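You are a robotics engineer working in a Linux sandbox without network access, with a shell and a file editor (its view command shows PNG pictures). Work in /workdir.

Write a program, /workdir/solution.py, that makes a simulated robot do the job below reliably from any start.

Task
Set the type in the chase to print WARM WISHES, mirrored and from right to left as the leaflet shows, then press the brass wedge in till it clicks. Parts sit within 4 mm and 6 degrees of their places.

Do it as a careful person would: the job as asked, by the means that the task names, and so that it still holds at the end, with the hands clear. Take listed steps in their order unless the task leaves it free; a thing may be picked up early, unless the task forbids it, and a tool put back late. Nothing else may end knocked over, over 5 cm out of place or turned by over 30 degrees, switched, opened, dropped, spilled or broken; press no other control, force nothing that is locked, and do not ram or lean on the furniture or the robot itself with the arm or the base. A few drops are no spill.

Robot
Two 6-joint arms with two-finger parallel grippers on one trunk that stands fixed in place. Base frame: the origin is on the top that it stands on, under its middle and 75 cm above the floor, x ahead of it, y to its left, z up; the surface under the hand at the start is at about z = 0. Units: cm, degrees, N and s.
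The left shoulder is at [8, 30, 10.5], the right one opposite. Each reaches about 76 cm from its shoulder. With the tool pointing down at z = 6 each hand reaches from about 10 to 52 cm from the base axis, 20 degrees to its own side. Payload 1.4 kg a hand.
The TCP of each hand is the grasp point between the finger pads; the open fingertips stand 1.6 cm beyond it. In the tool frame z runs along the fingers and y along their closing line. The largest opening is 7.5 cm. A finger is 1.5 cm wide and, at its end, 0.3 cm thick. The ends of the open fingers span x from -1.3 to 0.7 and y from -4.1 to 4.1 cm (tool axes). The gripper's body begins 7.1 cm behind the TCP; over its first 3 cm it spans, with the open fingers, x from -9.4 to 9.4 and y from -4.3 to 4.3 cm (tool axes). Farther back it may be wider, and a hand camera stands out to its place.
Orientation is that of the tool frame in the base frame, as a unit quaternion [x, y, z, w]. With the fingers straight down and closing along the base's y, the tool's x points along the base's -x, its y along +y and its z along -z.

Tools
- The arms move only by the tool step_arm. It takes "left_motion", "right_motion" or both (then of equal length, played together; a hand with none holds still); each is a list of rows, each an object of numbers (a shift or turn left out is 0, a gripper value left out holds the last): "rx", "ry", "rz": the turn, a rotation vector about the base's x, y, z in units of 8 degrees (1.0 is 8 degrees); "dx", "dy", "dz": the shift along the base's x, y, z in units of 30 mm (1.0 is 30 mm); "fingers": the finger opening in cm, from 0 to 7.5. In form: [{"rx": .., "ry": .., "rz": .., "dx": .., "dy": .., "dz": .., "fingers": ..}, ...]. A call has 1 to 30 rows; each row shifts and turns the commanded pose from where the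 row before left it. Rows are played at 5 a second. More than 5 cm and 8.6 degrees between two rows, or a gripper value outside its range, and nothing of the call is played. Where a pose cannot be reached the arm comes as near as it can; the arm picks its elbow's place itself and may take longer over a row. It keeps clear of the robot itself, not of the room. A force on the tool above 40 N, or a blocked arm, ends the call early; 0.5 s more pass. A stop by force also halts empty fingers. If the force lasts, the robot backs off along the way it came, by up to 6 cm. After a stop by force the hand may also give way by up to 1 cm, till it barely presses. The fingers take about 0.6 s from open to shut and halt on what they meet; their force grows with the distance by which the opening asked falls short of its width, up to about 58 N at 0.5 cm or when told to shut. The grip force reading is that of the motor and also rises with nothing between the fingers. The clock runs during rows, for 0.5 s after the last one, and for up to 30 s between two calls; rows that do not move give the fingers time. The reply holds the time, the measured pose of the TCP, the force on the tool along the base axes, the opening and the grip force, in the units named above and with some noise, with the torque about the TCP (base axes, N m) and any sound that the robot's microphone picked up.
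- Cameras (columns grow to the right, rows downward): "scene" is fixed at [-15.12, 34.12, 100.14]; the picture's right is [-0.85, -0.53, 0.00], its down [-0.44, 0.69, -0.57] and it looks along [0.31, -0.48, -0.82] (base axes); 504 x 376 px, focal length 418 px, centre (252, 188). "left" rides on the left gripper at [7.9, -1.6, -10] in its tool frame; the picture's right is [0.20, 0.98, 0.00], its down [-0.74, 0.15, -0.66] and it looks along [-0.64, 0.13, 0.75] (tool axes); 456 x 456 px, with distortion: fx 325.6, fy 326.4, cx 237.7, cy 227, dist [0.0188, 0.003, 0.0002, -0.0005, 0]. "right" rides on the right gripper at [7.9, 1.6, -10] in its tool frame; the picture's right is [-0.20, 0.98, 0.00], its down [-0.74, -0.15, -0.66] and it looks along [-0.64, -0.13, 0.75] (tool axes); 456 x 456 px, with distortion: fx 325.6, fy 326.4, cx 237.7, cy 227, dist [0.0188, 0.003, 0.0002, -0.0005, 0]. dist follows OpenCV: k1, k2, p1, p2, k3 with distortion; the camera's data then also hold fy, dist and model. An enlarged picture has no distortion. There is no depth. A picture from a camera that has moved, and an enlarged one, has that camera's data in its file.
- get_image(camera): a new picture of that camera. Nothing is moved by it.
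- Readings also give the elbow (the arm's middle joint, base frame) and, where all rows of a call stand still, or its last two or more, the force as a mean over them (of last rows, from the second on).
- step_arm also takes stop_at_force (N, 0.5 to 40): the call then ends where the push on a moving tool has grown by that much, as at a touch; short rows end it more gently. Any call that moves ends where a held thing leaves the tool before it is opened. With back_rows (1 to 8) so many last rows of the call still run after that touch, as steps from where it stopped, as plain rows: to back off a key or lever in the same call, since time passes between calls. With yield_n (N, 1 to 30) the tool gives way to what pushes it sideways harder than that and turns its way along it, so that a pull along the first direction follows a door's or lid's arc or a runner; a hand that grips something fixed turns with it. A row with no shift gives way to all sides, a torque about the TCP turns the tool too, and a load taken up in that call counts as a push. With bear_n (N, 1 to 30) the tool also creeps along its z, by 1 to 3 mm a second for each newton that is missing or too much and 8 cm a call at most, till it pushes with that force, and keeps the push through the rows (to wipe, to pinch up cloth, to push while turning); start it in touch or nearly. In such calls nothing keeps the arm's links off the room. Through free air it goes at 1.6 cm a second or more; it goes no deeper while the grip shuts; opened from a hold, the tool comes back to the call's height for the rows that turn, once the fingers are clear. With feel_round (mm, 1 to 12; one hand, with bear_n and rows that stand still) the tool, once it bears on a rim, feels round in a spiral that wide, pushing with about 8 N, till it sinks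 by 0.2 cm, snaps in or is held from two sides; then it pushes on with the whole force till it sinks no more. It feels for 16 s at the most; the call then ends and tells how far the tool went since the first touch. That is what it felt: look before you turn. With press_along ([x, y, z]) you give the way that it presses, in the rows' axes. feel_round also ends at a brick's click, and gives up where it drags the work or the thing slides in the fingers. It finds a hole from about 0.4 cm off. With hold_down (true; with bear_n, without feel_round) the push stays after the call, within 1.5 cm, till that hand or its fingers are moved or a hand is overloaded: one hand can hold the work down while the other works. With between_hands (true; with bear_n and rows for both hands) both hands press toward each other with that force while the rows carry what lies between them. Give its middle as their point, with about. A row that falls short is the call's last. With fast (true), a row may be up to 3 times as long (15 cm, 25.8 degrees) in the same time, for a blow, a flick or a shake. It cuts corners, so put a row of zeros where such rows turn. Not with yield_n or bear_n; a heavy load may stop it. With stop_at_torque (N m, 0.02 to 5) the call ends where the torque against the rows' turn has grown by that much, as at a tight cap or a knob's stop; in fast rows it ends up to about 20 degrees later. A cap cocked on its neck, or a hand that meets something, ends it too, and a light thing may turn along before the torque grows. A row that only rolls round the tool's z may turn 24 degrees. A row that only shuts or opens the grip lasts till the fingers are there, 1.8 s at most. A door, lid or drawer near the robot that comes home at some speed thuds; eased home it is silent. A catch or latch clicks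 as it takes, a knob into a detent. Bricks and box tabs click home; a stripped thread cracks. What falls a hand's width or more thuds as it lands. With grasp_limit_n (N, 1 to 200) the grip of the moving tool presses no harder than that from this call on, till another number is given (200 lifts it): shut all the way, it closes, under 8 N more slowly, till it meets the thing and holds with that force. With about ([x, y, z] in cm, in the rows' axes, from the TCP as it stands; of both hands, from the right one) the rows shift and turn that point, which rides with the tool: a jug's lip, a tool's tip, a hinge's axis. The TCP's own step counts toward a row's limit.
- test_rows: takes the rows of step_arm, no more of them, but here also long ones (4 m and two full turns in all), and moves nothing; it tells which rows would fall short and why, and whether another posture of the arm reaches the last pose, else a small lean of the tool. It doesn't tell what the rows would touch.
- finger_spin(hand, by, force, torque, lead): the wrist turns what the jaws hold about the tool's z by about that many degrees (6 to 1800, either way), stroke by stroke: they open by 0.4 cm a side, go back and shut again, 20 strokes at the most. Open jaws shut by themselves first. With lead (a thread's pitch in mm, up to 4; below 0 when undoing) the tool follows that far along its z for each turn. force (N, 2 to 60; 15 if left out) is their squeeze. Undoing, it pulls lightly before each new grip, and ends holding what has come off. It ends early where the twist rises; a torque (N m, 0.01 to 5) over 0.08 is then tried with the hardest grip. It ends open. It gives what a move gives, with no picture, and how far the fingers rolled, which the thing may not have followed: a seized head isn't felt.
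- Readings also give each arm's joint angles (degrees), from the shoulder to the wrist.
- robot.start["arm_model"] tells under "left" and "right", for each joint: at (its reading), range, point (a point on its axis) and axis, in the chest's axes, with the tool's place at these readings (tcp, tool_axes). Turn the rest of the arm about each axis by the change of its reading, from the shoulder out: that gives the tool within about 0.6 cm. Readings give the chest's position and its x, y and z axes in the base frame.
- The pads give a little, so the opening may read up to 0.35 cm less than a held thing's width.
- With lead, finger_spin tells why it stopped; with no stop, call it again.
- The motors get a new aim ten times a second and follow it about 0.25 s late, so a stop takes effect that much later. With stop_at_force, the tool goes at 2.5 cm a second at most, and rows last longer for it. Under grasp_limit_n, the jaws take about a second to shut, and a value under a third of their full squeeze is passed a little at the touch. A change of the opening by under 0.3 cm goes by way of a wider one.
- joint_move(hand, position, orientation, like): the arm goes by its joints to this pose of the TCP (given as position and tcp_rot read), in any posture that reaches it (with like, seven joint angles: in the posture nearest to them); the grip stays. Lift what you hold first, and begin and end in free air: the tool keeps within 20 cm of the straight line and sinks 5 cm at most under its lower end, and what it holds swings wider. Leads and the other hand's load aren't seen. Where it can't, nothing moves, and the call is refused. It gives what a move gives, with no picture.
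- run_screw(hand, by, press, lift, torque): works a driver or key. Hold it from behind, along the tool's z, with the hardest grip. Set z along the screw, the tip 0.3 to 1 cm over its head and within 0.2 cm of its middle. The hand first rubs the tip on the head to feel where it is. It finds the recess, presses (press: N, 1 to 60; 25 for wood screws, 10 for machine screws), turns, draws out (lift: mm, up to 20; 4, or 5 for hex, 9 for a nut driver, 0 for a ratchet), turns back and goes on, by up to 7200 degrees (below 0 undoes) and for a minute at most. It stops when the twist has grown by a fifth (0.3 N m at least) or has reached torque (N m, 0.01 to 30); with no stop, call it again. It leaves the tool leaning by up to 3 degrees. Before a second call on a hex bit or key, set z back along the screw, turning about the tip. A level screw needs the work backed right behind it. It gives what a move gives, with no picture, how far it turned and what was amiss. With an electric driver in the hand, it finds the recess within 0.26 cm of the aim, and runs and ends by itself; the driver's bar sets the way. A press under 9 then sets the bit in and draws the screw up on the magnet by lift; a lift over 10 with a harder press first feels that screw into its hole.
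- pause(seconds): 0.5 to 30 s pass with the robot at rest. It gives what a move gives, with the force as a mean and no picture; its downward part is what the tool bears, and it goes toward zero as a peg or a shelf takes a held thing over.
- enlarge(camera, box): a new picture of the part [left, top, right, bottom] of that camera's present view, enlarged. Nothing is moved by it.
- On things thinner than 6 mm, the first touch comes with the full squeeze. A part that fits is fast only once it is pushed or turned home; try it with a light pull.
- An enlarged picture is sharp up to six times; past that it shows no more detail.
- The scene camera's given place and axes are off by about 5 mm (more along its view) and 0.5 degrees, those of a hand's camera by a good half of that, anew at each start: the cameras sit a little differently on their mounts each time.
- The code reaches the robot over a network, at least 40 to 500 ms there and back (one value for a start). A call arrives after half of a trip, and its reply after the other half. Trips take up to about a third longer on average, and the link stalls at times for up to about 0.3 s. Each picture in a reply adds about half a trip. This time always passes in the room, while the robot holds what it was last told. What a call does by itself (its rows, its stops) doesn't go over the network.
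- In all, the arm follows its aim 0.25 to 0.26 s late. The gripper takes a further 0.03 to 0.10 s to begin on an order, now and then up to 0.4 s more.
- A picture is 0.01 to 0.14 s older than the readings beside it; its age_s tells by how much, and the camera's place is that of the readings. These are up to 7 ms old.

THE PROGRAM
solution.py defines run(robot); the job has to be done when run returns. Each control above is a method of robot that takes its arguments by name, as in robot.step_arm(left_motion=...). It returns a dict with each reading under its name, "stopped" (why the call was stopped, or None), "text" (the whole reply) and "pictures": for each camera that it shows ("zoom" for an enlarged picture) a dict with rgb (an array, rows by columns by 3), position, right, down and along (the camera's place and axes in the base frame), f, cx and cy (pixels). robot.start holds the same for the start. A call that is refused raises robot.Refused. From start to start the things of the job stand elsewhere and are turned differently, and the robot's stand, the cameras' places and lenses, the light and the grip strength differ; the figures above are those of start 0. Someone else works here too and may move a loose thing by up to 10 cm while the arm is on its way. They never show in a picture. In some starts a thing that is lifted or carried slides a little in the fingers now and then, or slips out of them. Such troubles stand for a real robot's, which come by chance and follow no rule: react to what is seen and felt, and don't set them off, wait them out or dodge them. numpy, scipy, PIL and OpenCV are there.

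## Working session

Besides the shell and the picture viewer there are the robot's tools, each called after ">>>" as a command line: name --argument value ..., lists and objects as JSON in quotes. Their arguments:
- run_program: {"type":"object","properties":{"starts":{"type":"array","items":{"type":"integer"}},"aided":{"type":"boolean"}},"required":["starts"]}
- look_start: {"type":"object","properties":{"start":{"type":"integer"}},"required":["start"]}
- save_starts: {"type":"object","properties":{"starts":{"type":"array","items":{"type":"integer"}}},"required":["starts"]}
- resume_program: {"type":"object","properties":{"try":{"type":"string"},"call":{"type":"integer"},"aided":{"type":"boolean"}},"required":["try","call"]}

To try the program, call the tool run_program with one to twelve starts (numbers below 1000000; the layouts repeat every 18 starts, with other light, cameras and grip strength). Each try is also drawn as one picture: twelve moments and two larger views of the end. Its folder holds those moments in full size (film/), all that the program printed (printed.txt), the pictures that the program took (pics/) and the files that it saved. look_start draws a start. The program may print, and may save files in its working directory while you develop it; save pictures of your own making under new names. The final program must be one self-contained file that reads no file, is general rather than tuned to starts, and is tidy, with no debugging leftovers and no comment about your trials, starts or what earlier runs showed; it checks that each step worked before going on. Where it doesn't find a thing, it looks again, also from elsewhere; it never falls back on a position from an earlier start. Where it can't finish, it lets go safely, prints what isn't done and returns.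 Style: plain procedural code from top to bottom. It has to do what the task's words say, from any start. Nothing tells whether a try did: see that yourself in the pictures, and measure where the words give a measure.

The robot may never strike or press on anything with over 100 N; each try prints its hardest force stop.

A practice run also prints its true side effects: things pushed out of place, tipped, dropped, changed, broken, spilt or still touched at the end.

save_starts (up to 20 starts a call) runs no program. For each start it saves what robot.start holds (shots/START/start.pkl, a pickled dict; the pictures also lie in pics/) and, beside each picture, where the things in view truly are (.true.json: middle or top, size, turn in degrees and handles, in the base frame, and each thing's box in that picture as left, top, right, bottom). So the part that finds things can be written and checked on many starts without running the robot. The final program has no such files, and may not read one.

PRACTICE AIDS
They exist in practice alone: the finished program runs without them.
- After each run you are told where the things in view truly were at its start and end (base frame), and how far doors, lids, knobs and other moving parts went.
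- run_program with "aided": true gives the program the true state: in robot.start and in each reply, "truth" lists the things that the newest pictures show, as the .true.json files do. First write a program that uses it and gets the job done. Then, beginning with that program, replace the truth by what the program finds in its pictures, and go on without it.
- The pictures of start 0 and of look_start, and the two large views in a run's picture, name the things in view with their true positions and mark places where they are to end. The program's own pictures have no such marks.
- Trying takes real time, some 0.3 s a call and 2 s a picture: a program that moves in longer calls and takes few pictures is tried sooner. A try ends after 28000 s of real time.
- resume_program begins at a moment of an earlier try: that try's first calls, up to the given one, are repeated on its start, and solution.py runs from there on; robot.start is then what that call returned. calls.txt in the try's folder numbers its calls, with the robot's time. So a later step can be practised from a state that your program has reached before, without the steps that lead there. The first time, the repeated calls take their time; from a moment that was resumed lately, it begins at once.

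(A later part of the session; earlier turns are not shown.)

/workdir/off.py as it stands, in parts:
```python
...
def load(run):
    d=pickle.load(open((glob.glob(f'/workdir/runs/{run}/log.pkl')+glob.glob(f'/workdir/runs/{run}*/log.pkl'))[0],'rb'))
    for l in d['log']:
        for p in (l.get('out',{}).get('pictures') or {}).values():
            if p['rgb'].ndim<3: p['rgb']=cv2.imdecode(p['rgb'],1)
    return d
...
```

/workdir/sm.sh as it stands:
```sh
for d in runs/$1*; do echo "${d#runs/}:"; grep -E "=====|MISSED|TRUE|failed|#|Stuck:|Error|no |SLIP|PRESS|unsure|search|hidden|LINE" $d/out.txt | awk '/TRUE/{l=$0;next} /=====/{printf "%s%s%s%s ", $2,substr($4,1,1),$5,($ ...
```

```bash
cd /workdir; ls -la runs/023*; free -g | head -2; sh sm.sh 023 | cut -c1-520
```

```text
runs/023_start14:
total 212
drwxr-xr-x  4 agent agent   4096 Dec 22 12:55 .
drwxr-xr-x 70 agent agent   4096 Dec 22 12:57 ..
drwxr-xr-x  2 agent agent  36864 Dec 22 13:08 .link
-rw-r--r--  1 agent agent  41126 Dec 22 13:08 out.txt
drwxr-xr-x  2 agent agent  12288 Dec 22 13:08 pics
-rw-r--r--  1 agent agent      0 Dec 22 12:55 printed.txt
-rw-r--r--  1 agent agent 103746 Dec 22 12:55 solution.py

runs/023_start36:
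total 216
drwxr-xr-x  4 agent agent   4096 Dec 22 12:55 .
drwxr-xr-x 70 agent agent   4096 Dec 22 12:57 ..
drwxr-xr-x  2 agent agent  36864 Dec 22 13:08 .link
-rw-r--r--  1 agent agent  46288 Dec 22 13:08 out.txt
drwxr-xr-x  2 agent agent  12288 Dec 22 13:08 pics
-rw-r--r--  1 agent agent      0 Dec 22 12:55 printed.txt
-rw-r--r--  1 agent agent 103746 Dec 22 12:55 solution.py

runs/023_start40:
total 216
drwxr-xr-x  4 agent agent   4096 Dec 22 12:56 .
drwxr-xr-x 70 agent agent   4096 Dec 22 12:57 ..
drwxr-xr-x  2 agent agent  36864 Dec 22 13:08 .link
-rw-r--r--  1 agent agent  45927 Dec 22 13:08 out.txt
drwxr-xr-x  2 agent agent  12288 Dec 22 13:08 pics
-rw-r--r--  1 agent agent      0 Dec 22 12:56 printed.txt
-rw-r--r--  1 agent agent 103746 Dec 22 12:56 solution.py

runs/023_start43:
total 16116
drwxr-xr-x  4 agent agent     4096 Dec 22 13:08 .
drwxr-xr-x 70 agent agent     4096 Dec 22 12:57 ..
drwxr-xr-x  2 agent agent    36864 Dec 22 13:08 .link
-rw-r--r--  1 agent agent 16277333 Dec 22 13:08 log.pkl
-rw-r--r--  1 agent agent    46764 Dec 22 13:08 out.txt
drwxr-xr-x  2 agent agent    12288 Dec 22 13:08 pics
-rw-r--r--  1 agent agent       52 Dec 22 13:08 printed.txt
-rw-r--r--  1 agent agent   103746 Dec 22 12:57 solution.py

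runs/023_start45:
total 15800
drwxr-xr-x  4 agent agent     4096 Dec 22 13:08 .
drwxr-xr-x 70 agent agent     4096 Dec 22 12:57 ..
drwxr-xr-x  2 agent agent    36864 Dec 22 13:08 .link
-rw-r--r--  1 agent agent 15948728 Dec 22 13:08 log.pkl
-rw-r--r--  1 agent agent    49671 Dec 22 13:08 out.txt
drwxr-xr-x  2 agent agent    12288 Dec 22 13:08 pics
-rw-r--r--  1 agent agent       52 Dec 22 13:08 printed.txt
-rw-r--r--  1 agent agent   103746 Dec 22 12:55 solution.py

runs/023_start46:
total 16748
drwxr-xr-x  4 agent agent     4096 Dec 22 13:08 .
drwxr-xr-x 70 agent agent     4096 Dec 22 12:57 ..
drwxr-xr-x  2 agent agent    36864 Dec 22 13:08 .link
-rw-r--r--  1 agent agent 16923335 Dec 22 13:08 log.pkl
-rw-r--r--  1 agent agent    47366 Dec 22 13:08 out.txt
drwxr-xr-x  2 agent agent    12288 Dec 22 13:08 pics
-rw-r--r--  1 agent agent       52 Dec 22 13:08 printed.txt
-rw-r--r--  1 agent agent   103746 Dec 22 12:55 solution.py

runs/023_start47:
total 15964
drwxr-xr-x  4 agent agent     4096 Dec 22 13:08 .
drwxr-xr-x 70 agent agent     4096 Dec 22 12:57 ..
-rw-r--r--  1 agent agent    13408 Jan  1  1970 calls.txt
drwxr-xr-x  2 agent agent     4096 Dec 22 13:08 film
-rw-r--r--  1 agent agent  1282716 Jan  1  1970 film.png
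-rw-r--r--  1 agent agent 14855876 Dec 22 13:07 log.pkl
-rw-r--r--  1 agent agent    46218 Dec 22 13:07 out.txt
drwxr-xr-x  2 agent agent    12288 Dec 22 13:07 pics
-rw-r--r--  1 agent agent       25 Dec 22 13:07 printed.txt
-rw-r--r--  1 agent agent   103746 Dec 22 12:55 solution.py

runs/023_start48:
total 216
drwxr-xr-x  4 agent agent   4096 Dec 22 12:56 .
drwxr-xr-x 70 agent agent   4096 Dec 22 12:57 ..
drwxr-xr-x  2 agent agent  36864 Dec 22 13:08 .link
-rw-r--r--  1 agent agent  45617 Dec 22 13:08 out.txt
drwxr-xr-x  2 agent agent  12288 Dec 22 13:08 pics
-rw-r--r--  1 agent agent      0 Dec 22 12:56 printed.txt
-rw-r--r--  1 agent agent 103746 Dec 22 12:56 solution.py

runs/023_start49:
total 16236
drwxr-xr-x  4 agent agent     4096 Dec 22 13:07 .
drwxr-xr-x 70 agent agent     4096 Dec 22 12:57 ..
-rw-r--r--  1 agent agent    13021 Jan  1  1970 calls.txt
drwxr-xr-x  2 agent agent     4096 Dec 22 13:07 film
-rw-r--r--  1 agent agent  1135363 Jan  1  1970 film.png
-rw-r--r--  1 agent agent 15282228 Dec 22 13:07 log.pkl
-rw-r--r--  1 agent agent    44307 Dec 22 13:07 out.txt
drwxr-xr-x  2 agent agent    12288 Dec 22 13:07 pics
-rw-r--r--  1 agent agent       52 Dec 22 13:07 printed.txt
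-rw-r--r--  1 agent agent   103746 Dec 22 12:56 solution.py

runs/023_start5:
total 212
drwxr-xr-x  4 agent agent   4096 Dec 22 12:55 .
drwxr-xr-x 70 agent agent   4096 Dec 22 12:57 ..
drwxr-xr-x  2 agent agent  36864 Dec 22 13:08 .link
-rw-r--r--  1 agent agent  41737 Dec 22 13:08 out.txt
drwxr-xr-x  2 agent agent  12288 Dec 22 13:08 pics
-rw-r--r--  1 agent agent      0 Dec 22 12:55 printed.txt
-rw-r--r--  1 agent agent 103746 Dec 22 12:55 solution.py

runs/023_start51:
total 216
drwxr-xr-x  4 agent agent   4096 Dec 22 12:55 .
drwxr-xr-x 70 agent agent   4096 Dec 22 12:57 ..
drwxr-xr-x  2 agent agent  36864 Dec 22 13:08 .link
-rw-r--r--  1 agent agent  48248 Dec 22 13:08 out.txt
drwxr-xr-x  2 agent agent  12288 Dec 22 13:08 pics
-rw-r--r--  1 agent agent      0 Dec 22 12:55 printed.txt
-rw-r--r--  1 agent agent 103746 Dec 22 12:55 solution.py

runs/023_start53:
total 212
drwxr-xr-x  4 agent agent   4096 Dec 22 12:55 .
drwxr-xr-x 70 agent agent   4096 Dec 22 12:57 ..
drwxr-xr-x  2 agent agent  36864 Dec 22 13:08 .link
-rw-r--r--  1 agent agent  44140 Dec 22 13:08 out.txt
drwxr-xr-x  2 agent agent  12288 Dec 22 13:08 pics
-rw-r--r--  1 agent agent      0 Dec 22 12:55 printed.txt
-rw-r--r--  1 agent agent 103746 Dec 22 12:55 solution.py
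               total        used        free      shared  buff/cache   available
Mem:               3           0           3           0           0           3
023_start14:
Wr26 Ar43>put HOVER PICK Ar-24>put { # 90 step_arm stopped in row 2 (right hand): the force on the tool passed its limit at 50 N (the readings are} HOVER PICK Ar-24>put Ar0 Rl0 uuuususuuuuuuusMr43>put Ml0 *l0 Wl0 Il-12>put Il0 Sr-12 Hl14 Er-12>put El14 Sr0>put Sr14 wedgel14 
TRUE chase [21.5, 2.3, 0.9] 168.0:  W(-0.9) A(7.6) R(5.7) W(9.8) I(-2.7,y-180) S(-3.9) H(-5.5) E(-7.2) S(-8.6)
023_start36:
Wr14 uuusssssAr-24>put Ar0 sssusssRl43 Mr26>put Mr0 *r0 Wr-12 Ir0 Sr0 Hr-12 Er0 Sr14>put Sr0 wedger26 { # 636 step_arm stopped in row 7 (right hand): the held thing left the tool; the commanded pose is now the mea} { SLIPPED [ 41.66 -10.54 0. ]} wedger14>put wedger-31>put wedger0 { PRESS 10 [ 0.13 0.15 -0.62 0.16 -0.16 0.08] []} { PRESS 14 [ 0.03 0.04 -0.66 0.09 -0.4 -0. ] []} { PRESS 20 [ 0.13 0.08 -0.71 0.44 -1.53 -0.17] []} 
TRUE chase [26.5, -24.7, 0.9] -90.0:  W(9.8) A(7.6) R(5.7) M(3.7) *(1.5,y-180) W(-0.9) I(-2.6) S(-3.9) H(-5.5) E(-7.1) S(-8.6) wedge(-10.1,2.5,y-180)
023_start40:
Wr-12 Ar14 Rl36>put PICK Rl0>put Rr0 Mr0 s*l14 Wr-24>put Wr14 Ir14 HOVER PICK Ir26 Sr-12>put Sr14 Hl14 El0 Sr14 wedgel14 
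TRUE chase [23.0, -3.0, 0.9] -85.0:  W(-0.8) A(7.6) R(5.7) M(3.7) *(1.5,y-180) W(9.8) I(-2.6,y-180) S(-3.8) H(-5.5) E(-7.1) S(-8.6)
023_start43:
Wl26 { # 67 step_arm None ["left hand out of reach, approached as far as the arm can: row 6 (row 6: the arm can't ta} ooNOPLAN sAr-12>put Ar0 Rl26 uMr0 uusssuuss*l14 Wr0>put Wr0 Ir0 Sr0 Hr0 Er26 Sr-12>put Sr0 wedger0 SNAP { PRESS 10 [ 0.06 -0.01 -0.44 0.43 -0.36 -0.01] ['heard: snap']} 
TRUE chase [26.0, -12.2, 0.9] -89.0:  W(9.8) A(7.6) R(5.7) M(3.7) *(1.5) W(-0.9) I(-2.6,y-180) S(-8.7,y1) H(-5.6,y1) E(-7.2,y1) S(-3.9) wedge(-10.3,2.4,y-179)
023_start45:
Wr0 Ar0 Rr26 Mr36 { # 189 step_arm None ['right hand out of reach, approached as far as the arm can: row 1 (row 1: joint 6 at its} { # 190 step_arm None ['right hand out of reach, approached as far as the arm can: row 2 (row 2: joint 6 at its} SET Mr0 *r0 Wr26 MISS Il36 Sr-12>put Sr14 Hr26 Er0 Sr0 wedger0 SNAP { PRESS 10 [ 0.06 0.09 -0.6 0.24 -0.4 -0.09] ['heard: snap']} 
TRUE chase [30.6, -22.2, 0.9] -87.0:  W(-0.9,y-1) A(7.5,y-1) R(5.7,y-1) M(3.7,y-1) *(1.4,y179) W(9.8) I(-2.6,y-1) S(-8.6,y-1) H(-5.6,y-1) E(-7.2,y-1) S(-3.9,y-1) wedge(-10.3,2.4,y179)
023_start46:
usWr43>put Wr0 Ar0>put Ar0 Rr0>put Rr0 Mr0 *r14 suusNOPLAN sNOPLAN NOPLAN NOPLAN NOPLAN NOPLAN NOPLAN sWl14>put Wr0 Ir0 Sr14 Hr-12>put Hl0 El0>put El0 Sr0>put Sl0 wedgel26 SNAP { PRESS 10 [ 0.03 -0.07 -0.23 -0.82 -0.87 0.19] ['heard: snap']} 
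TRUE chase [26.5, -3.8, 0.9] -87.0:  W(-0.9,y-1) A(7.6) R(5.7) M(3.7,y-1) *(1.5,y179) W(9.8) I(-2.6,y179) S(-8.7,y-1) H(-5.5,y-1) E(-7.1,y-1) S(-3.9,y-1) wedge(-10.3,2.4,y179)
023_start47:
Wr14>put Wr-24 Ar14 Rr0 Mr0 *r-12>put HOVER PICK *r0>put u*r0 uWr26 Ir0 sususSr0 Hr14 Er26 uSr14 wedger0 MISS SNAP { PRESS 10 [ 0.03 -0.07 -0.48 -0.06 -0.23 0.01] ['heard: snap']} 
TRUE chase [25.4, -23.4, 0.9] -90.0:  W(9.8) A(7.6) R(5.7) M(3.7) *(1.5) W(-0.9) I(-2.6,y-180) S(-8.8,y1) H(-5.5) E(-7.1) S(-3.9) wedge(-10.3,2.4,y-180)
023_start48:
{lens failed right} {lens failed right} {lens failed right} Wr0>put Wr0 Ar0>put Ar0 MISS Rr0>put Rr0 Mr14>put Ml14 *r14 Wl14 Il0 Sr0>put Sl0 Hl0 El0 Sl26 wedgel14 
TRUE chase [29.6, -2.9, 0.9] -86.0:  W(9.8) A(7.5) R(5.7) M(3.7) *(1.4,y-180) W(-0.9) I(-2.6) S(-8.8) H(-5.5) E(-7.1) S(-3.9)
023_start49:
Wr43>put Wr-31>put HOVER PICK uWr0 Ar0 Rr-12 PICK Rr-24 ssssMr14 *r26 Wr0 Ir0 Sr26>put Sr0 Hr0 Er0 Sr0 wedger14 SNAP { PRESS 10 [-0.03 -0.08 -0.45 -0.23 -0.11 0.12] ['heard: snap']} 
TRUE chase [18.8, -47.8, 0.9] 173.0:  W(-0.9) A(7.5) R(5.7) M(3.7,0.2) *(1.4) W(9.8) I(-2.6,y-180) S(-8.7) H(-5.5,y1) E(-7.2) S(-3.9) wedge(-10.4,2.4,y-180)
023_start5:
Wl0>put Wr0 Ar26>put Ar0 Rr0 Mr0 *r-12 uusssssWr43>put sssWr0 PICK sWr0 PICK Wr-24 Ir0 Sr0 Hr0>put Hr0 Er0 Sr0 wedger0 { # 667 step_arm stopped in row 9 (right hand): the held thing left the tool; the commanded pose is now the mea} { SLIPPED [ 26.61 -17.19 0. ]} wedger0>put wedger36>put 
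TRUE chase [17.5, -18.7, 0.9] 89.0:  W(9.8) A(7.5) R(5.7) M(3.7) *(1.4,y-180) I(-2.7) S(-4.2) H(-6.0,y-1) E(-7.7) S(-9.2)
023_start51:
Wr14 Ar0 Rl26 Mr0>put Mr0 *l14 MISS Wl14 Il14 MISS MISS MISS MISS SET Ir0 Sr0 Hr14 Er0 Sr-12>put Sr0 wedger-12>put 
TRUE chase [27.9, -12.3, 0.9] -88.0:  W(-0.9) A(7.5) R(5.7) M(3.7) *(1.4,y-180) W(9.8) I(-2.6,y-180) S(-8.6,y-1) H(-5.5) E(-7.1) S(-3.9)
023_start53:
Wr0 PICK Wr0 Ar0 Rl14 Mr-24>put Mr0 *l14 ussuWl14>put Wl0 Il0>put Il0 Sr0>put Sr0 Hr14 El0 Sr0 MISS wedgel43>put 
TRUE chase [20.5, -1.5, 0.9] -44.0:  W(-0.8) A(7.6) R(5.7) M(3.7) *(1.5) W(9.8) I(-2.6,y-180) S(-3.8) H(-5.4) E(-7.1) S(-8.6)
```

```bash
cd /workdir && for d in runs/019* runs/020* runs/023*; do echo -n "${d#runs/} "; grep -c "heard: snap" $d/out.txt | tr '\n' ' '; grep "^TRUE" $d/out.txt | tail -2 | grep -oE "(S\(-[89][^)]*\)|wedge\([^)]*\))" | tr '\n' ' '; echo; done | grep wedge; awk '/===== wedge/{f=1} f' runs/023_start36/out.txt | grep -vE "steer|follow" | cut -c1-150 | tail -32
```

```text
019_start15 2 S(-8.7,0.0,2.0,y1,t0) wedge(-10.4,0.1,2.4,y0,t0) S(-8.7,0.0,2.0,y1,t0) wedge(-10.4,0.1,2.4,y0,t0) 
020_start1 2 S(-8.7,0.0,2.0,y0,t0) wedge(-10.3,0.0,2.5,y-180,t0) S(-8.6,0.0,2.0,y0,t0) wedge(-10.3,0.0,2.4,y-180,t0) 
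020_start13 2 S(-8.6,-0.0,2.0,y-179,t0) wedge(-10.1,-0.0,2.5,y-180,t0) S(-8.7,-0.1,2.0,y-180,t0) wedge(-10.4,-0.1,2.4,y-179,t0) 
020_start14 0 S(-9.0,0.0,1.6,y-177,t90) wedge(-10.0,0.0,3.1,y0,t51) S(-9.5,0.1,1.6,y145,t90) wedge(-11.8,0.2,2.7,y0,t74) 
020_start16 2 S(-8.7,-0.0,2.0,y0,t0) wedge(-10.3,0.0,2.5,y179,t0) S(-8.7,-0.0,2.0,y0,t0) wedge(-10.3,0.0,2.4,y-180,t0) 
020_start2 2 S(-8.6,0.1,1.9,y0,t0) wedge(-10.4,0.0,2.4,y-180,t0) S(-8.6,0.1,1.9,y0,t0) wedge(-10.4,0.0,2.3,y-180,t0) 
020_start3 2 S(-8.8,-0.2,2.0,y0,t0) wedge(-10.3,-0.1,2.5,y1,t0) S(-8.7,-0.2,2.0,y1,t0) wedge(-10.3,-0.1,2.4,y1,t0) 
020_start5 0 S(-8.5,0.1,2.0,y0,t0) wedge(-10.0,0.0,3.1,y-180,t36) S(-8.5,0.1,2.0,y0,t1) wedge(-10.0,0.0,3.1,y-180,t39) 
020_start6 2 S(-8.6,0.0,2.0,y0,t0) wedge(-10.0,0.0,2.5,y-180,t0) S(-8.6,0.0,2.0,y0,t0) wedge(-10.3,0.0,2.4,y-180,t0) 
020_start8 2 S(-8.6,-0.1,2.0,y1,t0) wedge(-10.3,-0.1,2.5,y0,t0) S(-8.6,-0.1,2.0,y1,t0) wedge(-10.3,-0.1,2.4,y0,t0) 
023_start36 0 S(-8.6,0.1,2.0,y0,t0) S(-8.6,0.0,2.0,y0,t0) wedge(-10.1,0.1,2.5,y-180,t0) 
023_start43 2 S(-8.7,-0.0,2.0,y1,t0) wedge(-10.3,-0.0,2.4,y-179,t0) S(-8.7,-0.0,2.0,y1,t0) wedge(-10.3,-0.0,2.4,y-179,t0) 
023_start45 2 S(-8.6,0.1,2.0,y-1,t0) wedge(-10.3,0.0,2.4,y179,t0) S(-8.6,0.1,2.0,y-1,t0) wedge(-10.3,0.0,2.4,y179,t0) 
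023_start46 2 S(-8.7,0.1,2.0,y-1,t0) wedge(-10.3,0.0,2.5,y179,t0) S(-8.7,0.1,2.0,y-1,t0) wedge(-10.3,0.0,2.4,y179,t0) 
023_start47 2 S(-8.8,-0.1,2.0,y1,t0) wedge(-10.3,-0.1,2.4,y-180,t0) S(-8.8,-0.1,2.0,y1,t0) wedge(-10.3,-0.1,2.4,y-180,t0) 
023_start49 2 S(-8.7,-0.1,2.0,y0,t0) wedge(-10.4,-0.1,2.5,y-180,t0) S(-8.7,-0.1,2.0,y0,t0) wedge(-10.4,-0.1,2.4,y-180,t0) 
   at [-0.02 -0.01  0.   -0.05  0.04 -0.25]
   closed 2.51 58.1
   load sight 0.67 body 0.82 ink 0.00 score 4.78 [-0.05 -0.05 -0.13  0.88 -4.69  0.02] True
   chase 2 sight 0.57 body 0.83 ink 0.77 score 33.20 [-0.16  0.01 -0.73 -0.07  2.95  0.33]
   rolls [28.3  11.94 38.88 16.55 35.54] [0.45 0.82 0.85 0.82 0.86] [2.45 2.56 2.46 2.57]
   load sight 0.69 body 0.83 ink 0.00 score 5.08 [ 0.06 -0.01  0.2  -0.76  5.79  0.06] True
   chase 0.25 sight 0.49 body 0.69 ink 0.71 score 18.03 [-0.14  0.05  0.3  -0.24 -0.53  0.28]
   load sight 0.36 body 0.80 ink 0.00 score 2.51 [ 0.02 -0.02  0.03  0.07  0.63 -0.42] False
   chase 0.25 sight 0.51 body 0.64 ink 0.64 score 13.25 [ 0.18 -0.01  0.09  0.9  -0.45  0.05]
      led [-0.21  0.04  0.1  -0.26  0.93  0.26] [-3. -0. -2.]
   load sight 0.40 body 0.76 ink 0.00 score 2.41 [ 0.03 -0.02  0.02  0.24  0.26 -0.13] False
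   chase 0.2 sight 0.48 body 0.66 ink 0.74 score 16.04 [ 0.01 -0.02  0.03 -0.05 -0.08 -0.23]
      final [-0.08 -0.01  0.07 -0.19  0.25  0.2 ] [0. 1. 2.]
   chase 0.4 sight 0.49 body 0.73 ink 0.66 score 20.07 [-0.06 -0.02  0.07  0.11 -0.06  0.12]
   seat sight 0.77 body 0.89 ink 0.00 score 6.46 [ 0.16 -0.01  0.13 -0.56  0.94 -1.33]
TRUE chase [26.5, -24.7, 0.9] -90.0:  W(9.8,0.0,2.0,y0,t0) A(7.6,0.0,2.0,y0,t0) R(5.7,0.0,2.0,y0,t0) M(3.7,0.0,2.0,y0,t0) *(1.5,0.0,2.0,y-180,t0) W(-0
   press with right 90 0 0.12514613676823824
   chase 2 sight 0.51 body 0.76 ink 0.75 score 25.27 [-0.01 -0.06 -0.15 -0.01  0.52 -0.21]
   chase 0.4 sight 0.56 body 0.75 ink 0.63 score 23.95 [ 0.02  0.03  0.04 -0.01  0.04  0.07]
   seat sight 0.69 body 0.83 ink 0.00 score 5.06 [ 0.19 -0.    0.15 -0.26  0.26 -0.64]
   PRESS 10 [ 0.13  0.15 -0.62  0.16 -0.16  0.08] []
   chase 2 sight 0.52 body 0.77 ink 0.75 score 25.98 [ 0.05  0.04 -0.05 -0.02  0.07 -0.25]
   chase 0.4 sight 0.56 body 0.76 ink 0.63 score 24.86 [ 0.02  0.01  0.07  0.08 -0.1   0.04]
   seat sight 0.66 body 0.89 ink 0.00 score 5.70 [ 0.22  0.03  0.08  0.14  0.16 -0.81]
   PRESS 14 [ 0.03  0.04 -0.66  0.09 -0.4  -0.  ] []
   chase 2 sight 0.53 body 0.80 ink 0.77 score 29.36 [-0.04 -0.05 -0.05 -0.11 -0.06 -0.07]
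   chase 0.4 sight 0.52 body 0.76 ink 0.64 score 23.42 [ 0.03  0.02  0.06  0.06 -0.07  0.14]
   seat sight 0.66 body 0.90 ink 0.00 score 5.87 [ 0.2   0.01  0.07 -0.3   0.57 -0.28]
   PRESS 20 [ 0.13  0.08 -0.71  0.44 -1.53 -0.17] []
   chase 2 sight 0.51 body 0.80 ink 0.75 score 28.71 [-0.01 -0.06 -0.1  -0.13  0.15 -0.08]
   chase 0.4 sight 0.52 body 0.77 ink 0.65 score 24.86 [ 0.03  0.01  0.1   0.02 -0.19  0.09]
   seat sight 0.66 body 0.88 ink 0.00 score 5.59 [ 0.22  0.01  0.08 -0.25  0.64 -0.24]
```

```bash
cd /workdir && for s in 5 36; do awk '/===== wedge/{f=1} f' runs/023_start$s/out.txt | head -22 | cut -c1-140; echo; done; cat runs/023*/out.txt | grep "way round" | awk '{print $3,$4,$(NF-2)}' | tr '\n' '|'
```

```text
===== wedge 652 right 0  cam 1.0 face 0 [26.07 -8.79  1.49] True 801
   sight wedge sight 1.00 body 0.83 ink 0.00 like 0.00 score 7.11 tan 0.90 brass 0.73 [ 0.03  0.1   0.07  0.61 -0.78 -1.44]
   sight wedge sight 1.00 body 0.86 ink 0.00 like 0.00 score 7.74 tan 0.87 brass 0.72 [ 0.02 -0.02  0.06 -0.01  0.83  0.66]
   at [-0.08 -0.    0.14  0.08  0.17  0.15]
   closed 2.51 54.2
   # 667 step_arm stopped in row 9 (right hand): the held thing left the tool; the commanded pose is now the measured one []
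   SLIPPED [ 26.61 -17.19   0.  ]
===== wedge 671 right 0  cam -1.0 face 2 [ 24.46 -14.64   0.6 ] (array([ 32.3 , -14.39]), 2) 828
   sight wedge sight 1.00 body 0.85 ink 0.00 like 0.00 score 7.50 tan 1.00 brass 1.00 [-0.03  0.06  0.41 -4.07  5.17 -0.82]
   sight wedge sight 1.00 body 0.83 ink 0.00 like 0.00 score 7.12 tan 1.00 brass 1.00 [-0.07 -0.05 -0.1  -1.94 -0.44 -0.37]
   at [ 0.02  0.02 -0.02  0.1   0.    0.13]
   closed 2.56 54.1
   load sight 0.63 body 0.79 ink 0.00 score 4.04 [-0.01 -0.01  0.07 -0.13 -0.3   0.19] False
   put [-0.01  0.07 -0.13 -0.05  0.08 -0.  ] [-1. -0.  2.]
===== wedge 691 right 36  cam 1.0 face 1 [ 31.42 -13.17   0.78] (array([27.05, -7.24]), 0) 856
   sight wedge sight 1.00 body 0.91 ink 0.00 like 0.00 score 8.95 tan 1.00 brass 1.00 [-0.21 -0.05  0.04  2.37  2.45 -0.06]
   sight wedge sight 1.00 body 0.80 ink 0.00 like 0.00 score 6.58 tan 1.00 brass 0.97 [-0.    0.18 -0.01  0.54  0.49  0.55]
   at [ 0.1   0.05  0.05  0.23 -0.17 -0.  ]
   closed 2.55 53.4
   load sight 0.61 body 0.88 ink 0.00 score 5.24 [-0.01 -0.03 -0.1  -0.09 -0.97  0.37] False

===== wedge 624 right 26  cam 1.0 face 0 [ 41.97 -10.85   1.91] True 702
   sight wedge sight 1.00 body 0.94 ink 0.00 like 0.00 score 9.44 tan 1.00 brass 1.00 [ 0.25 -0.06  0.    0.06 -1.06 -1.66]
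   sight wedge sight 1.00 body 0.89 ink 0.00 like 0.00 score 8.33 tan 1.00 brass 1.00 [-0.12  0.15 -0.03 -0.35 -0.02 -0.41]
   at [-0.04 -0.08  0.07  0.13  0.    0.17]
   closed 2.5 57.5
   # 636 step_arm stopped in row 7 (right hand): the held thing left the tool; the commanded pose is now the measured one []
   SLIPPED [ 41.66 -10.54   0.  ]
===== wedge 640 right 14  cam -1.0 face 3 [42.72 -6.78  1.91] (array([ 36.3 , -14.89]), 3) 726
   sight wedge sight 1.00 body 0.74 ink 0.00 like 0.00 score 5.49 tan 0.98 brass 0.96 [-0.12  0.17 -0.1  -0.31  0.56 -1.24]
   sight wedge sight 1.00 body 0.77 ink 0.00 like 0.00 score 6.06 tan 0.99 brass 0.95 [ 0.07 -0.11 -0.11  0.77 -0.11  0.19]
   at [ 0.02  0.17  0.18  0.4  -0.18 -0.07]
   closed 1.38 58.3
   load sight 0.62 body 0.60 ink 0.00 score 1.49 [-0.01  0.05 -0.04 -0.64 -0.49  1.56] False
   put [ 0.01  0.12 -0.13  0.07  0.24  0.13] [-4. -2.  2.]
===== wedge 663 right -31  cam 1.0 face 4 [ 35.53 -13.49   1.65] (array([16.5 , -1.36]), 0) 757
   sight wedge sight 1.00 body 0.82 ink 0.00 like 0.00 score 7.06 tan 1.00 brass 0.59 [-0.08  0.14 -0.2   0.31 -1.91  0.57]
   sight wedge sight 1.00 body 0.89 ink 0.00 like 0.00 score 7.57 tan 0.81 brass 0.29 [ 0.14 -0.03 -0.17  1.67 -2.6  -0.25]
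   at [-0.01  0.1   0.04  0.11  0.19 -0.02]
   closed 1.34 57.9
   load sight 0.58 body 0.83 ink 0.00 score 3.82 [ -0.26  -0.09  -0.22   1.6  -11.15  -0.57] True
   put [-0.03 -0.27 -0.94 -0.95  0.11  0.05] [ 2.  4. -1.]
===== wedge 685 right 0  cam -1.0 face 0 [16.5  -1.55  2.13] True 786

S 2.53 0|S 4.93 0|H 1.21 0|H 1.31 0|S 1.89 0|S 2.95 0|S 3.22 0|S 5.52 0|S 3.85 1|S 7.33 0|H 1.28 0|H 2.01 1|S 2.97 0|S 5.61 0|S 4.64 0|S 9.13 0|S 3.54 0|S 7.14 0|S 2.91 0|S 4.9 0|H 0.33 0|H 1.42 0|S 2.87 0|S 5.4 0|S 3.63 0|S 7.37 0|H 1.22 0|H 2.27 0|S 3.94 0|S 8.0 0|S 4.13 0|S 7.29 0|S 3.1 0|S 6.83 0|S 3.71 0|S 6.96 0|H 0.99 0|H 1.61 1|S 4.05 0|S 7.41 1|S 3.58 0|S 5.29 0|H 0.86 0|H 1.58 0|H 0.82 0|H 1.04 -1|S 3.82 0|S 7.28 0|S 2.58 0|S 5.08 0|S 4.05 0|S 8.04 0|H 1.2 1|H 2.31 1|S 3.34 0|S 6.42 0|S 3.38 0|S 6.35 0|S 3.07 0|S 5.96 0|H 0.92 0|H 1.92 0|S 1.32 0|S 3.46 0|S 1.69 0|S 1.77 0|S 3.44 0|S 7.86 0|H 1.19 1|H 2.49 0|S 4.15 0|S 8.34 0|S 2.97 0|S 6.67 0|H 1.09 0|H 2.04 0|H 1.03 0|H 1.63 0|S 3.77 0|S 7.13 0|S 4.51 0|S 8.14 0|H 0.62 0|H 1.56 0|S 3.8 0|S 7.64 0|S 4.56 0|S 9.32 0|S 3.86 0|S 7.06 0|S 4.27 0|S 8.23 0|H 0.88 0|H 1.62 0|S 4.03 0|S 8.16 0|
```

```bash
cd /workdir && awk '/===== I/{f=1} /===== wedge/{f=0} f' runs/023_start5/out.txt | grep -E "=====|chase [0-9]|final|seat|blocked|led" | sed 's/sight //; s/ink [0-9.]* //' | tr -s ' ' | cut -c1-100 | head -50; ls runs/023_start5/pics | wc -l;  ls runs/023_start5/pics | tail -3
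```

```text
===== I 415 right 0 cam -1.0 face 0 [ 26.83 -17.94 0.79] True 530
 chase 2 0.61 body 0.70 score 27.85 [ 0.13 0.08 -0.11 0.15 -1.03 0.04]
 chase 0.25 0.46 body 0.67 score 18.99 [-0.06 0.25 -0.23 1.39 0.73 -0.34]
 chase 0.25 0.45 body 0.60 score 4.17 [-0.17 -0.17 0.29 -0.48 0.04 0.3 ]
 led [ 0.33 -0.04 0.04 -0.19 -0.17 0.07] [ 2. -1. 1.]
 chase 0.2 0.39 body 0.67 score 10.22 [ 0.1 -0.02 -0.03 -0.22 -0.11 -0.02]
 final [ 0.12 -0.03 0.03 -0.18 -0.34 0.16] [ 3. -0. 1.]
 chase 0.4 0.73 body 0.64 score 26.51 [ 0.03 -0.03 -0.02 -0.15 0.03 -0.21]
 seat 1.00 body 0.85 score 7.92 [-0.42 0. 0.14 -0.91 0.56 -0.31]
===== S 457 right 0 cam -1.0 face 0 [ 31.43 -18.07 0.88] True 572
 chase 2 0.58 body 0.70 score 20.99 [ 0.06 -0.1 0.01 -0.44 -0.48 -0.13]
 chase 0.25 0.48 body 0.63 score 14.43 [ 0.05 0.3 -0.12 1.02 -0.25 0.05]
 chase 0.25 0.45 body 0.60 score 6.68 [-0.02 -0.19 0.13 -0.38 0.77 0.29]
 led [ 0.33 -0.01 0.06 0.25 -1.68 -0.08] [3. 0. 2.]
 chase 0.2 0.39 body 0.61 score 7.58 [ 0.06 0.07 -0.06 -0.02 0.24 -0.11]
 chase 0.2 0.39 body 0.59 score 6.50 [ 0.02 -0.05 -0.05 0.02 0.46 -0.1 ]
 final [ 0.03 -0.05 -0.07 0.12 0.36 -0.24] [ 1. -1. 1.]
 chase 0.4 0.69 body 0.64 score 25.74 [-0.14 -0.05 0.12 -0.04 -0.2 -0.23]
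 seat 1.00 body 0.81 score 8.66 [-0.26 0.03 0.05 -0.35 0.39 0.52]
===== H 506 right 0 cam 1.0 face 0 [ 3.56 -48.48 1.46] (array([ 31., -14.]), 0) 621
===== H 529 right 0 cam 1.0 face 0 [ 31.08 -14.26 0.87] True 658
 chase 2 0.28 body 0.69 score 13.22 [-0.15 0.14 -0.46 -0.18 1.42 -0.05]
 chase 0.25 0.51 body 0.61 score 7.75 [-0.11 0.08 0.24 -0.47 -0.62 0.83]
 chase 0.25 0.55 body 0.59 score 8.82 [-0.18 -0.18 -0.02 0.02 -0.13 -0.58]
 led [ 0.19 -0.01 0.54 -0.26 0.77 0.5 ] [ 2. -0. 1.]
 chase 0.2 0.55 body 0.59 score 7.11 [ 0.07 -0. 0.03 -0.02 -0.07 -0.01]
 final [-0.11 0.06 0.05 0.33 -1.43 -0.19] [-2. -2. -3.]
 chase 0.4 0.64 body 0.65 score 16.30 [ 0.18 0.03 0.07 0.51 -1.98 -0.32]
 seat 0.88 body 0.90 score 9.27 [-0.27 0.01 0.31 0.27 0.88 0.04]
===== E 571 right 0 cam 1.0 face 0 [11.73 -2.57 1.3 ] True 709
 chase 2 0.30 body 0.65 score 9.40 [ 0.05 0.14 -0.11 -0.14 1.57 0.23]
 chase 0.25 0.51 body 0.57 score 7.50 [-0.34 0.02 0.18 -0.77 0.46 0.35]
 chase 0.25 0.56 body 0.58 score 7.13 [-0.04 -0.21 -0.16 0.28 0.06 -0.59]
 led [-0.1 0.06 0.53 -0.4 0.91 0.45] [2. 1. 1.]
 chase 0.2 0.52 body 0.53 score 4.98 [ 0. 0.07 -0.07 0.32 1.4 0.19]
 final [-0.03 0.02 -0.07 0.22 -0.19 -0.05] [-1. -2. -1.]
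 chase 0.4 0.64 body 0.58 score 9.65 [-0.06 0.01 0.04 -0.13 -1.03 0.07]
 seat 0.84 body 0.93 score 9.57 [-0.04 0.03 0.04 0.86 -0.72 -0.42]
===== S 612 right 0 cam 1.0 face 0 [ 29.03 -30.54 1.06] True 757
 chase 2 0.37 body 0.63 score 5.96 [ 0.44 0.07 -0.22 -0. 1.02 0.18]
 chase 0.25 0.50 body 0.65 score 16.14 [-0.52 0.1 0.18 -0.3 -0.8 0.54]
 chase 0.25 0.56 body 0.64 score 15.95 [-0.02 -0.2 -0.05 0.23 -0.35 -0.67]
 led [-0.09 0.07 0.4 0.44 1.42 0.9 ] [2. 1. 1.]
 chase 0.2 0.54 body 0.59 score 11.38 [ 0.07 -0.01 0.07 -0.06 -0.48 0.05]
 final [-0.01 0.09 0.02 -0.21 -0.19 0. ] [0. 4. 3.]
 chase 0.4 0.62 body 0.57 score 12.77 [ 0.04 0.12 0.1 0.19 -0.72 -0.06]
 seat 0.84 body 0.91 score 8.74 [ 0.06 0.02 0.05 1.12 -0.16 -0.24]
326
753_zoom.png
760_zoom.json
760_zoom.png
```

```bash
cd /workdir && python -c "
import json
d=json.load(open('shots/5/pics/000_scene.true.json')); print(type(d), d.keys() if isinstance(d,dict) else '')
t=d['things'] if isinstance(d,dict) else d
print([x for x in t if 'chase' in x['name'] or 'wedge' in x['name'] or 'letter w' in x['name']][:3])"; ls; ls start0 start0/pics
```

```text
<class 'dict'> dict_keys(['time_s', 'things'])
[{'name': 'type chase', 'centre': [17.5, -18.7, 0.9], 'size': [25.7, 8.0, 1.8], 'yaw': 89.0, 'tilt': 0, 'foot_top_z': [0.0, 1.8], 'box': [181, 183, 250, 258]}, {'name': 'letter w block', 'centre': [22.7, 20.3, 1.2], 'size': [2.5, 2.6, 2.3], 'yaw': -65.0, 'tilt': 0, 'foot_top_z': [0.0, 2.3], 'box': [116, 318, 130, 331]}, {'name': 'brass wedge', 'centre': [25.4, -8.9, 1.6], 'size': [1.4, 2.6, 3.2], 'yaw': -77.0, 'tilt': 0, 'foot_top_z': [0.0, 3.2], 'box': [169, 226, 180, 237]}]
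a.txt
b.txt
cal.pkl
cmp.py
e1.py
e2.py
e20.py
e21.py
e22.py
ed.py
edge0.py
ex.py
kin.py
lst.py
mk.sh
mont.py
mp.py
ms.py
off.py
out.txt
ov.py
pics
prog.py
prog_line.py
prog_main.py
runs
shots
sm.sh
sol_016.py
solution.py
src
src_019
src_020
start0
t1.pkl
t1.py
t10.py
t11.py
t12.py
t13.py
t14.py
t15.py
t16.py
t16_0.pkl
t16_1.pkl
t17.py
t18.py
t19.py
t2.py
t20.py
t20_0.pkl
t20_1.pkl
t21.py
t22.py
t23.py
t24.py
t25.py
t26.py
t27.py
t28.py
t3.py
t30.py
t31.py
t32.py
t33.py
t34.py
t35.py
t36.py
t37.py
t38.py
t4.pkl
t4.py
t5.py
t6.py
t7.py
t8.py
t9.py
t9_0.pkl
t9_1.pkl
t9a.txt
t9b.txt
start0:
pics

start0/pics:
000_left.json
000_left.png
000_right.json
000_right.png
000_scene.json
000_scene.png
```

```bash
cd /workdir; python -c "
import cv2
im=cv2.imread('start0/pics/000_scene.png'); print(im.shape)"
```

```text
(376, 504, 3)
```

>>> look_start --start 10

```text
clock: 0.0
left_position: [39.46, 29.68, 11.29]
left_tcp_rot: [-0.001, 1.0, -0.002, -0.017]
left_ft_force: [0.2, 0.3, -0.5]
left_torque: [0.0, 0.02, 0.01]
left_gripper_width: 7.53
left_grasp_force: 0.0
left_joint angles: [0.4, 25.8, 0.0, 76.0, 80.3, 89.8, 0.4]
left_elbow: [19.75, 30.06, 34.17]
right_position: [39.76, -29.66, 11.89]
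right_tcp_rot: [0.0, 1.0, 0.002, -0.017]
right_ft_force: [0.4, 0.5, -0.5]
right_torque: [0.01, -0.01, 0.03]
right_gripper_width: 7.51
right_grasp_force: 0.0
right_joint angles: [0.4, 26.5, 0.0, 73.5, 81.9, 89.7, 0.4]
right_elbow: [19.65, -30.04, 34.27]
chest position: [0.01, 0.01, 10.52]
chest axes: [[1.0, 0.0, 0.0], [0.0, 1.0, 0.0], [0.0, 0.0, 1.0]]
pictures: runs/024_start10/pics/000_scene.png, runs/024_start10/pics/000_right.png, runs/024_start10/pics/000_left.png
```

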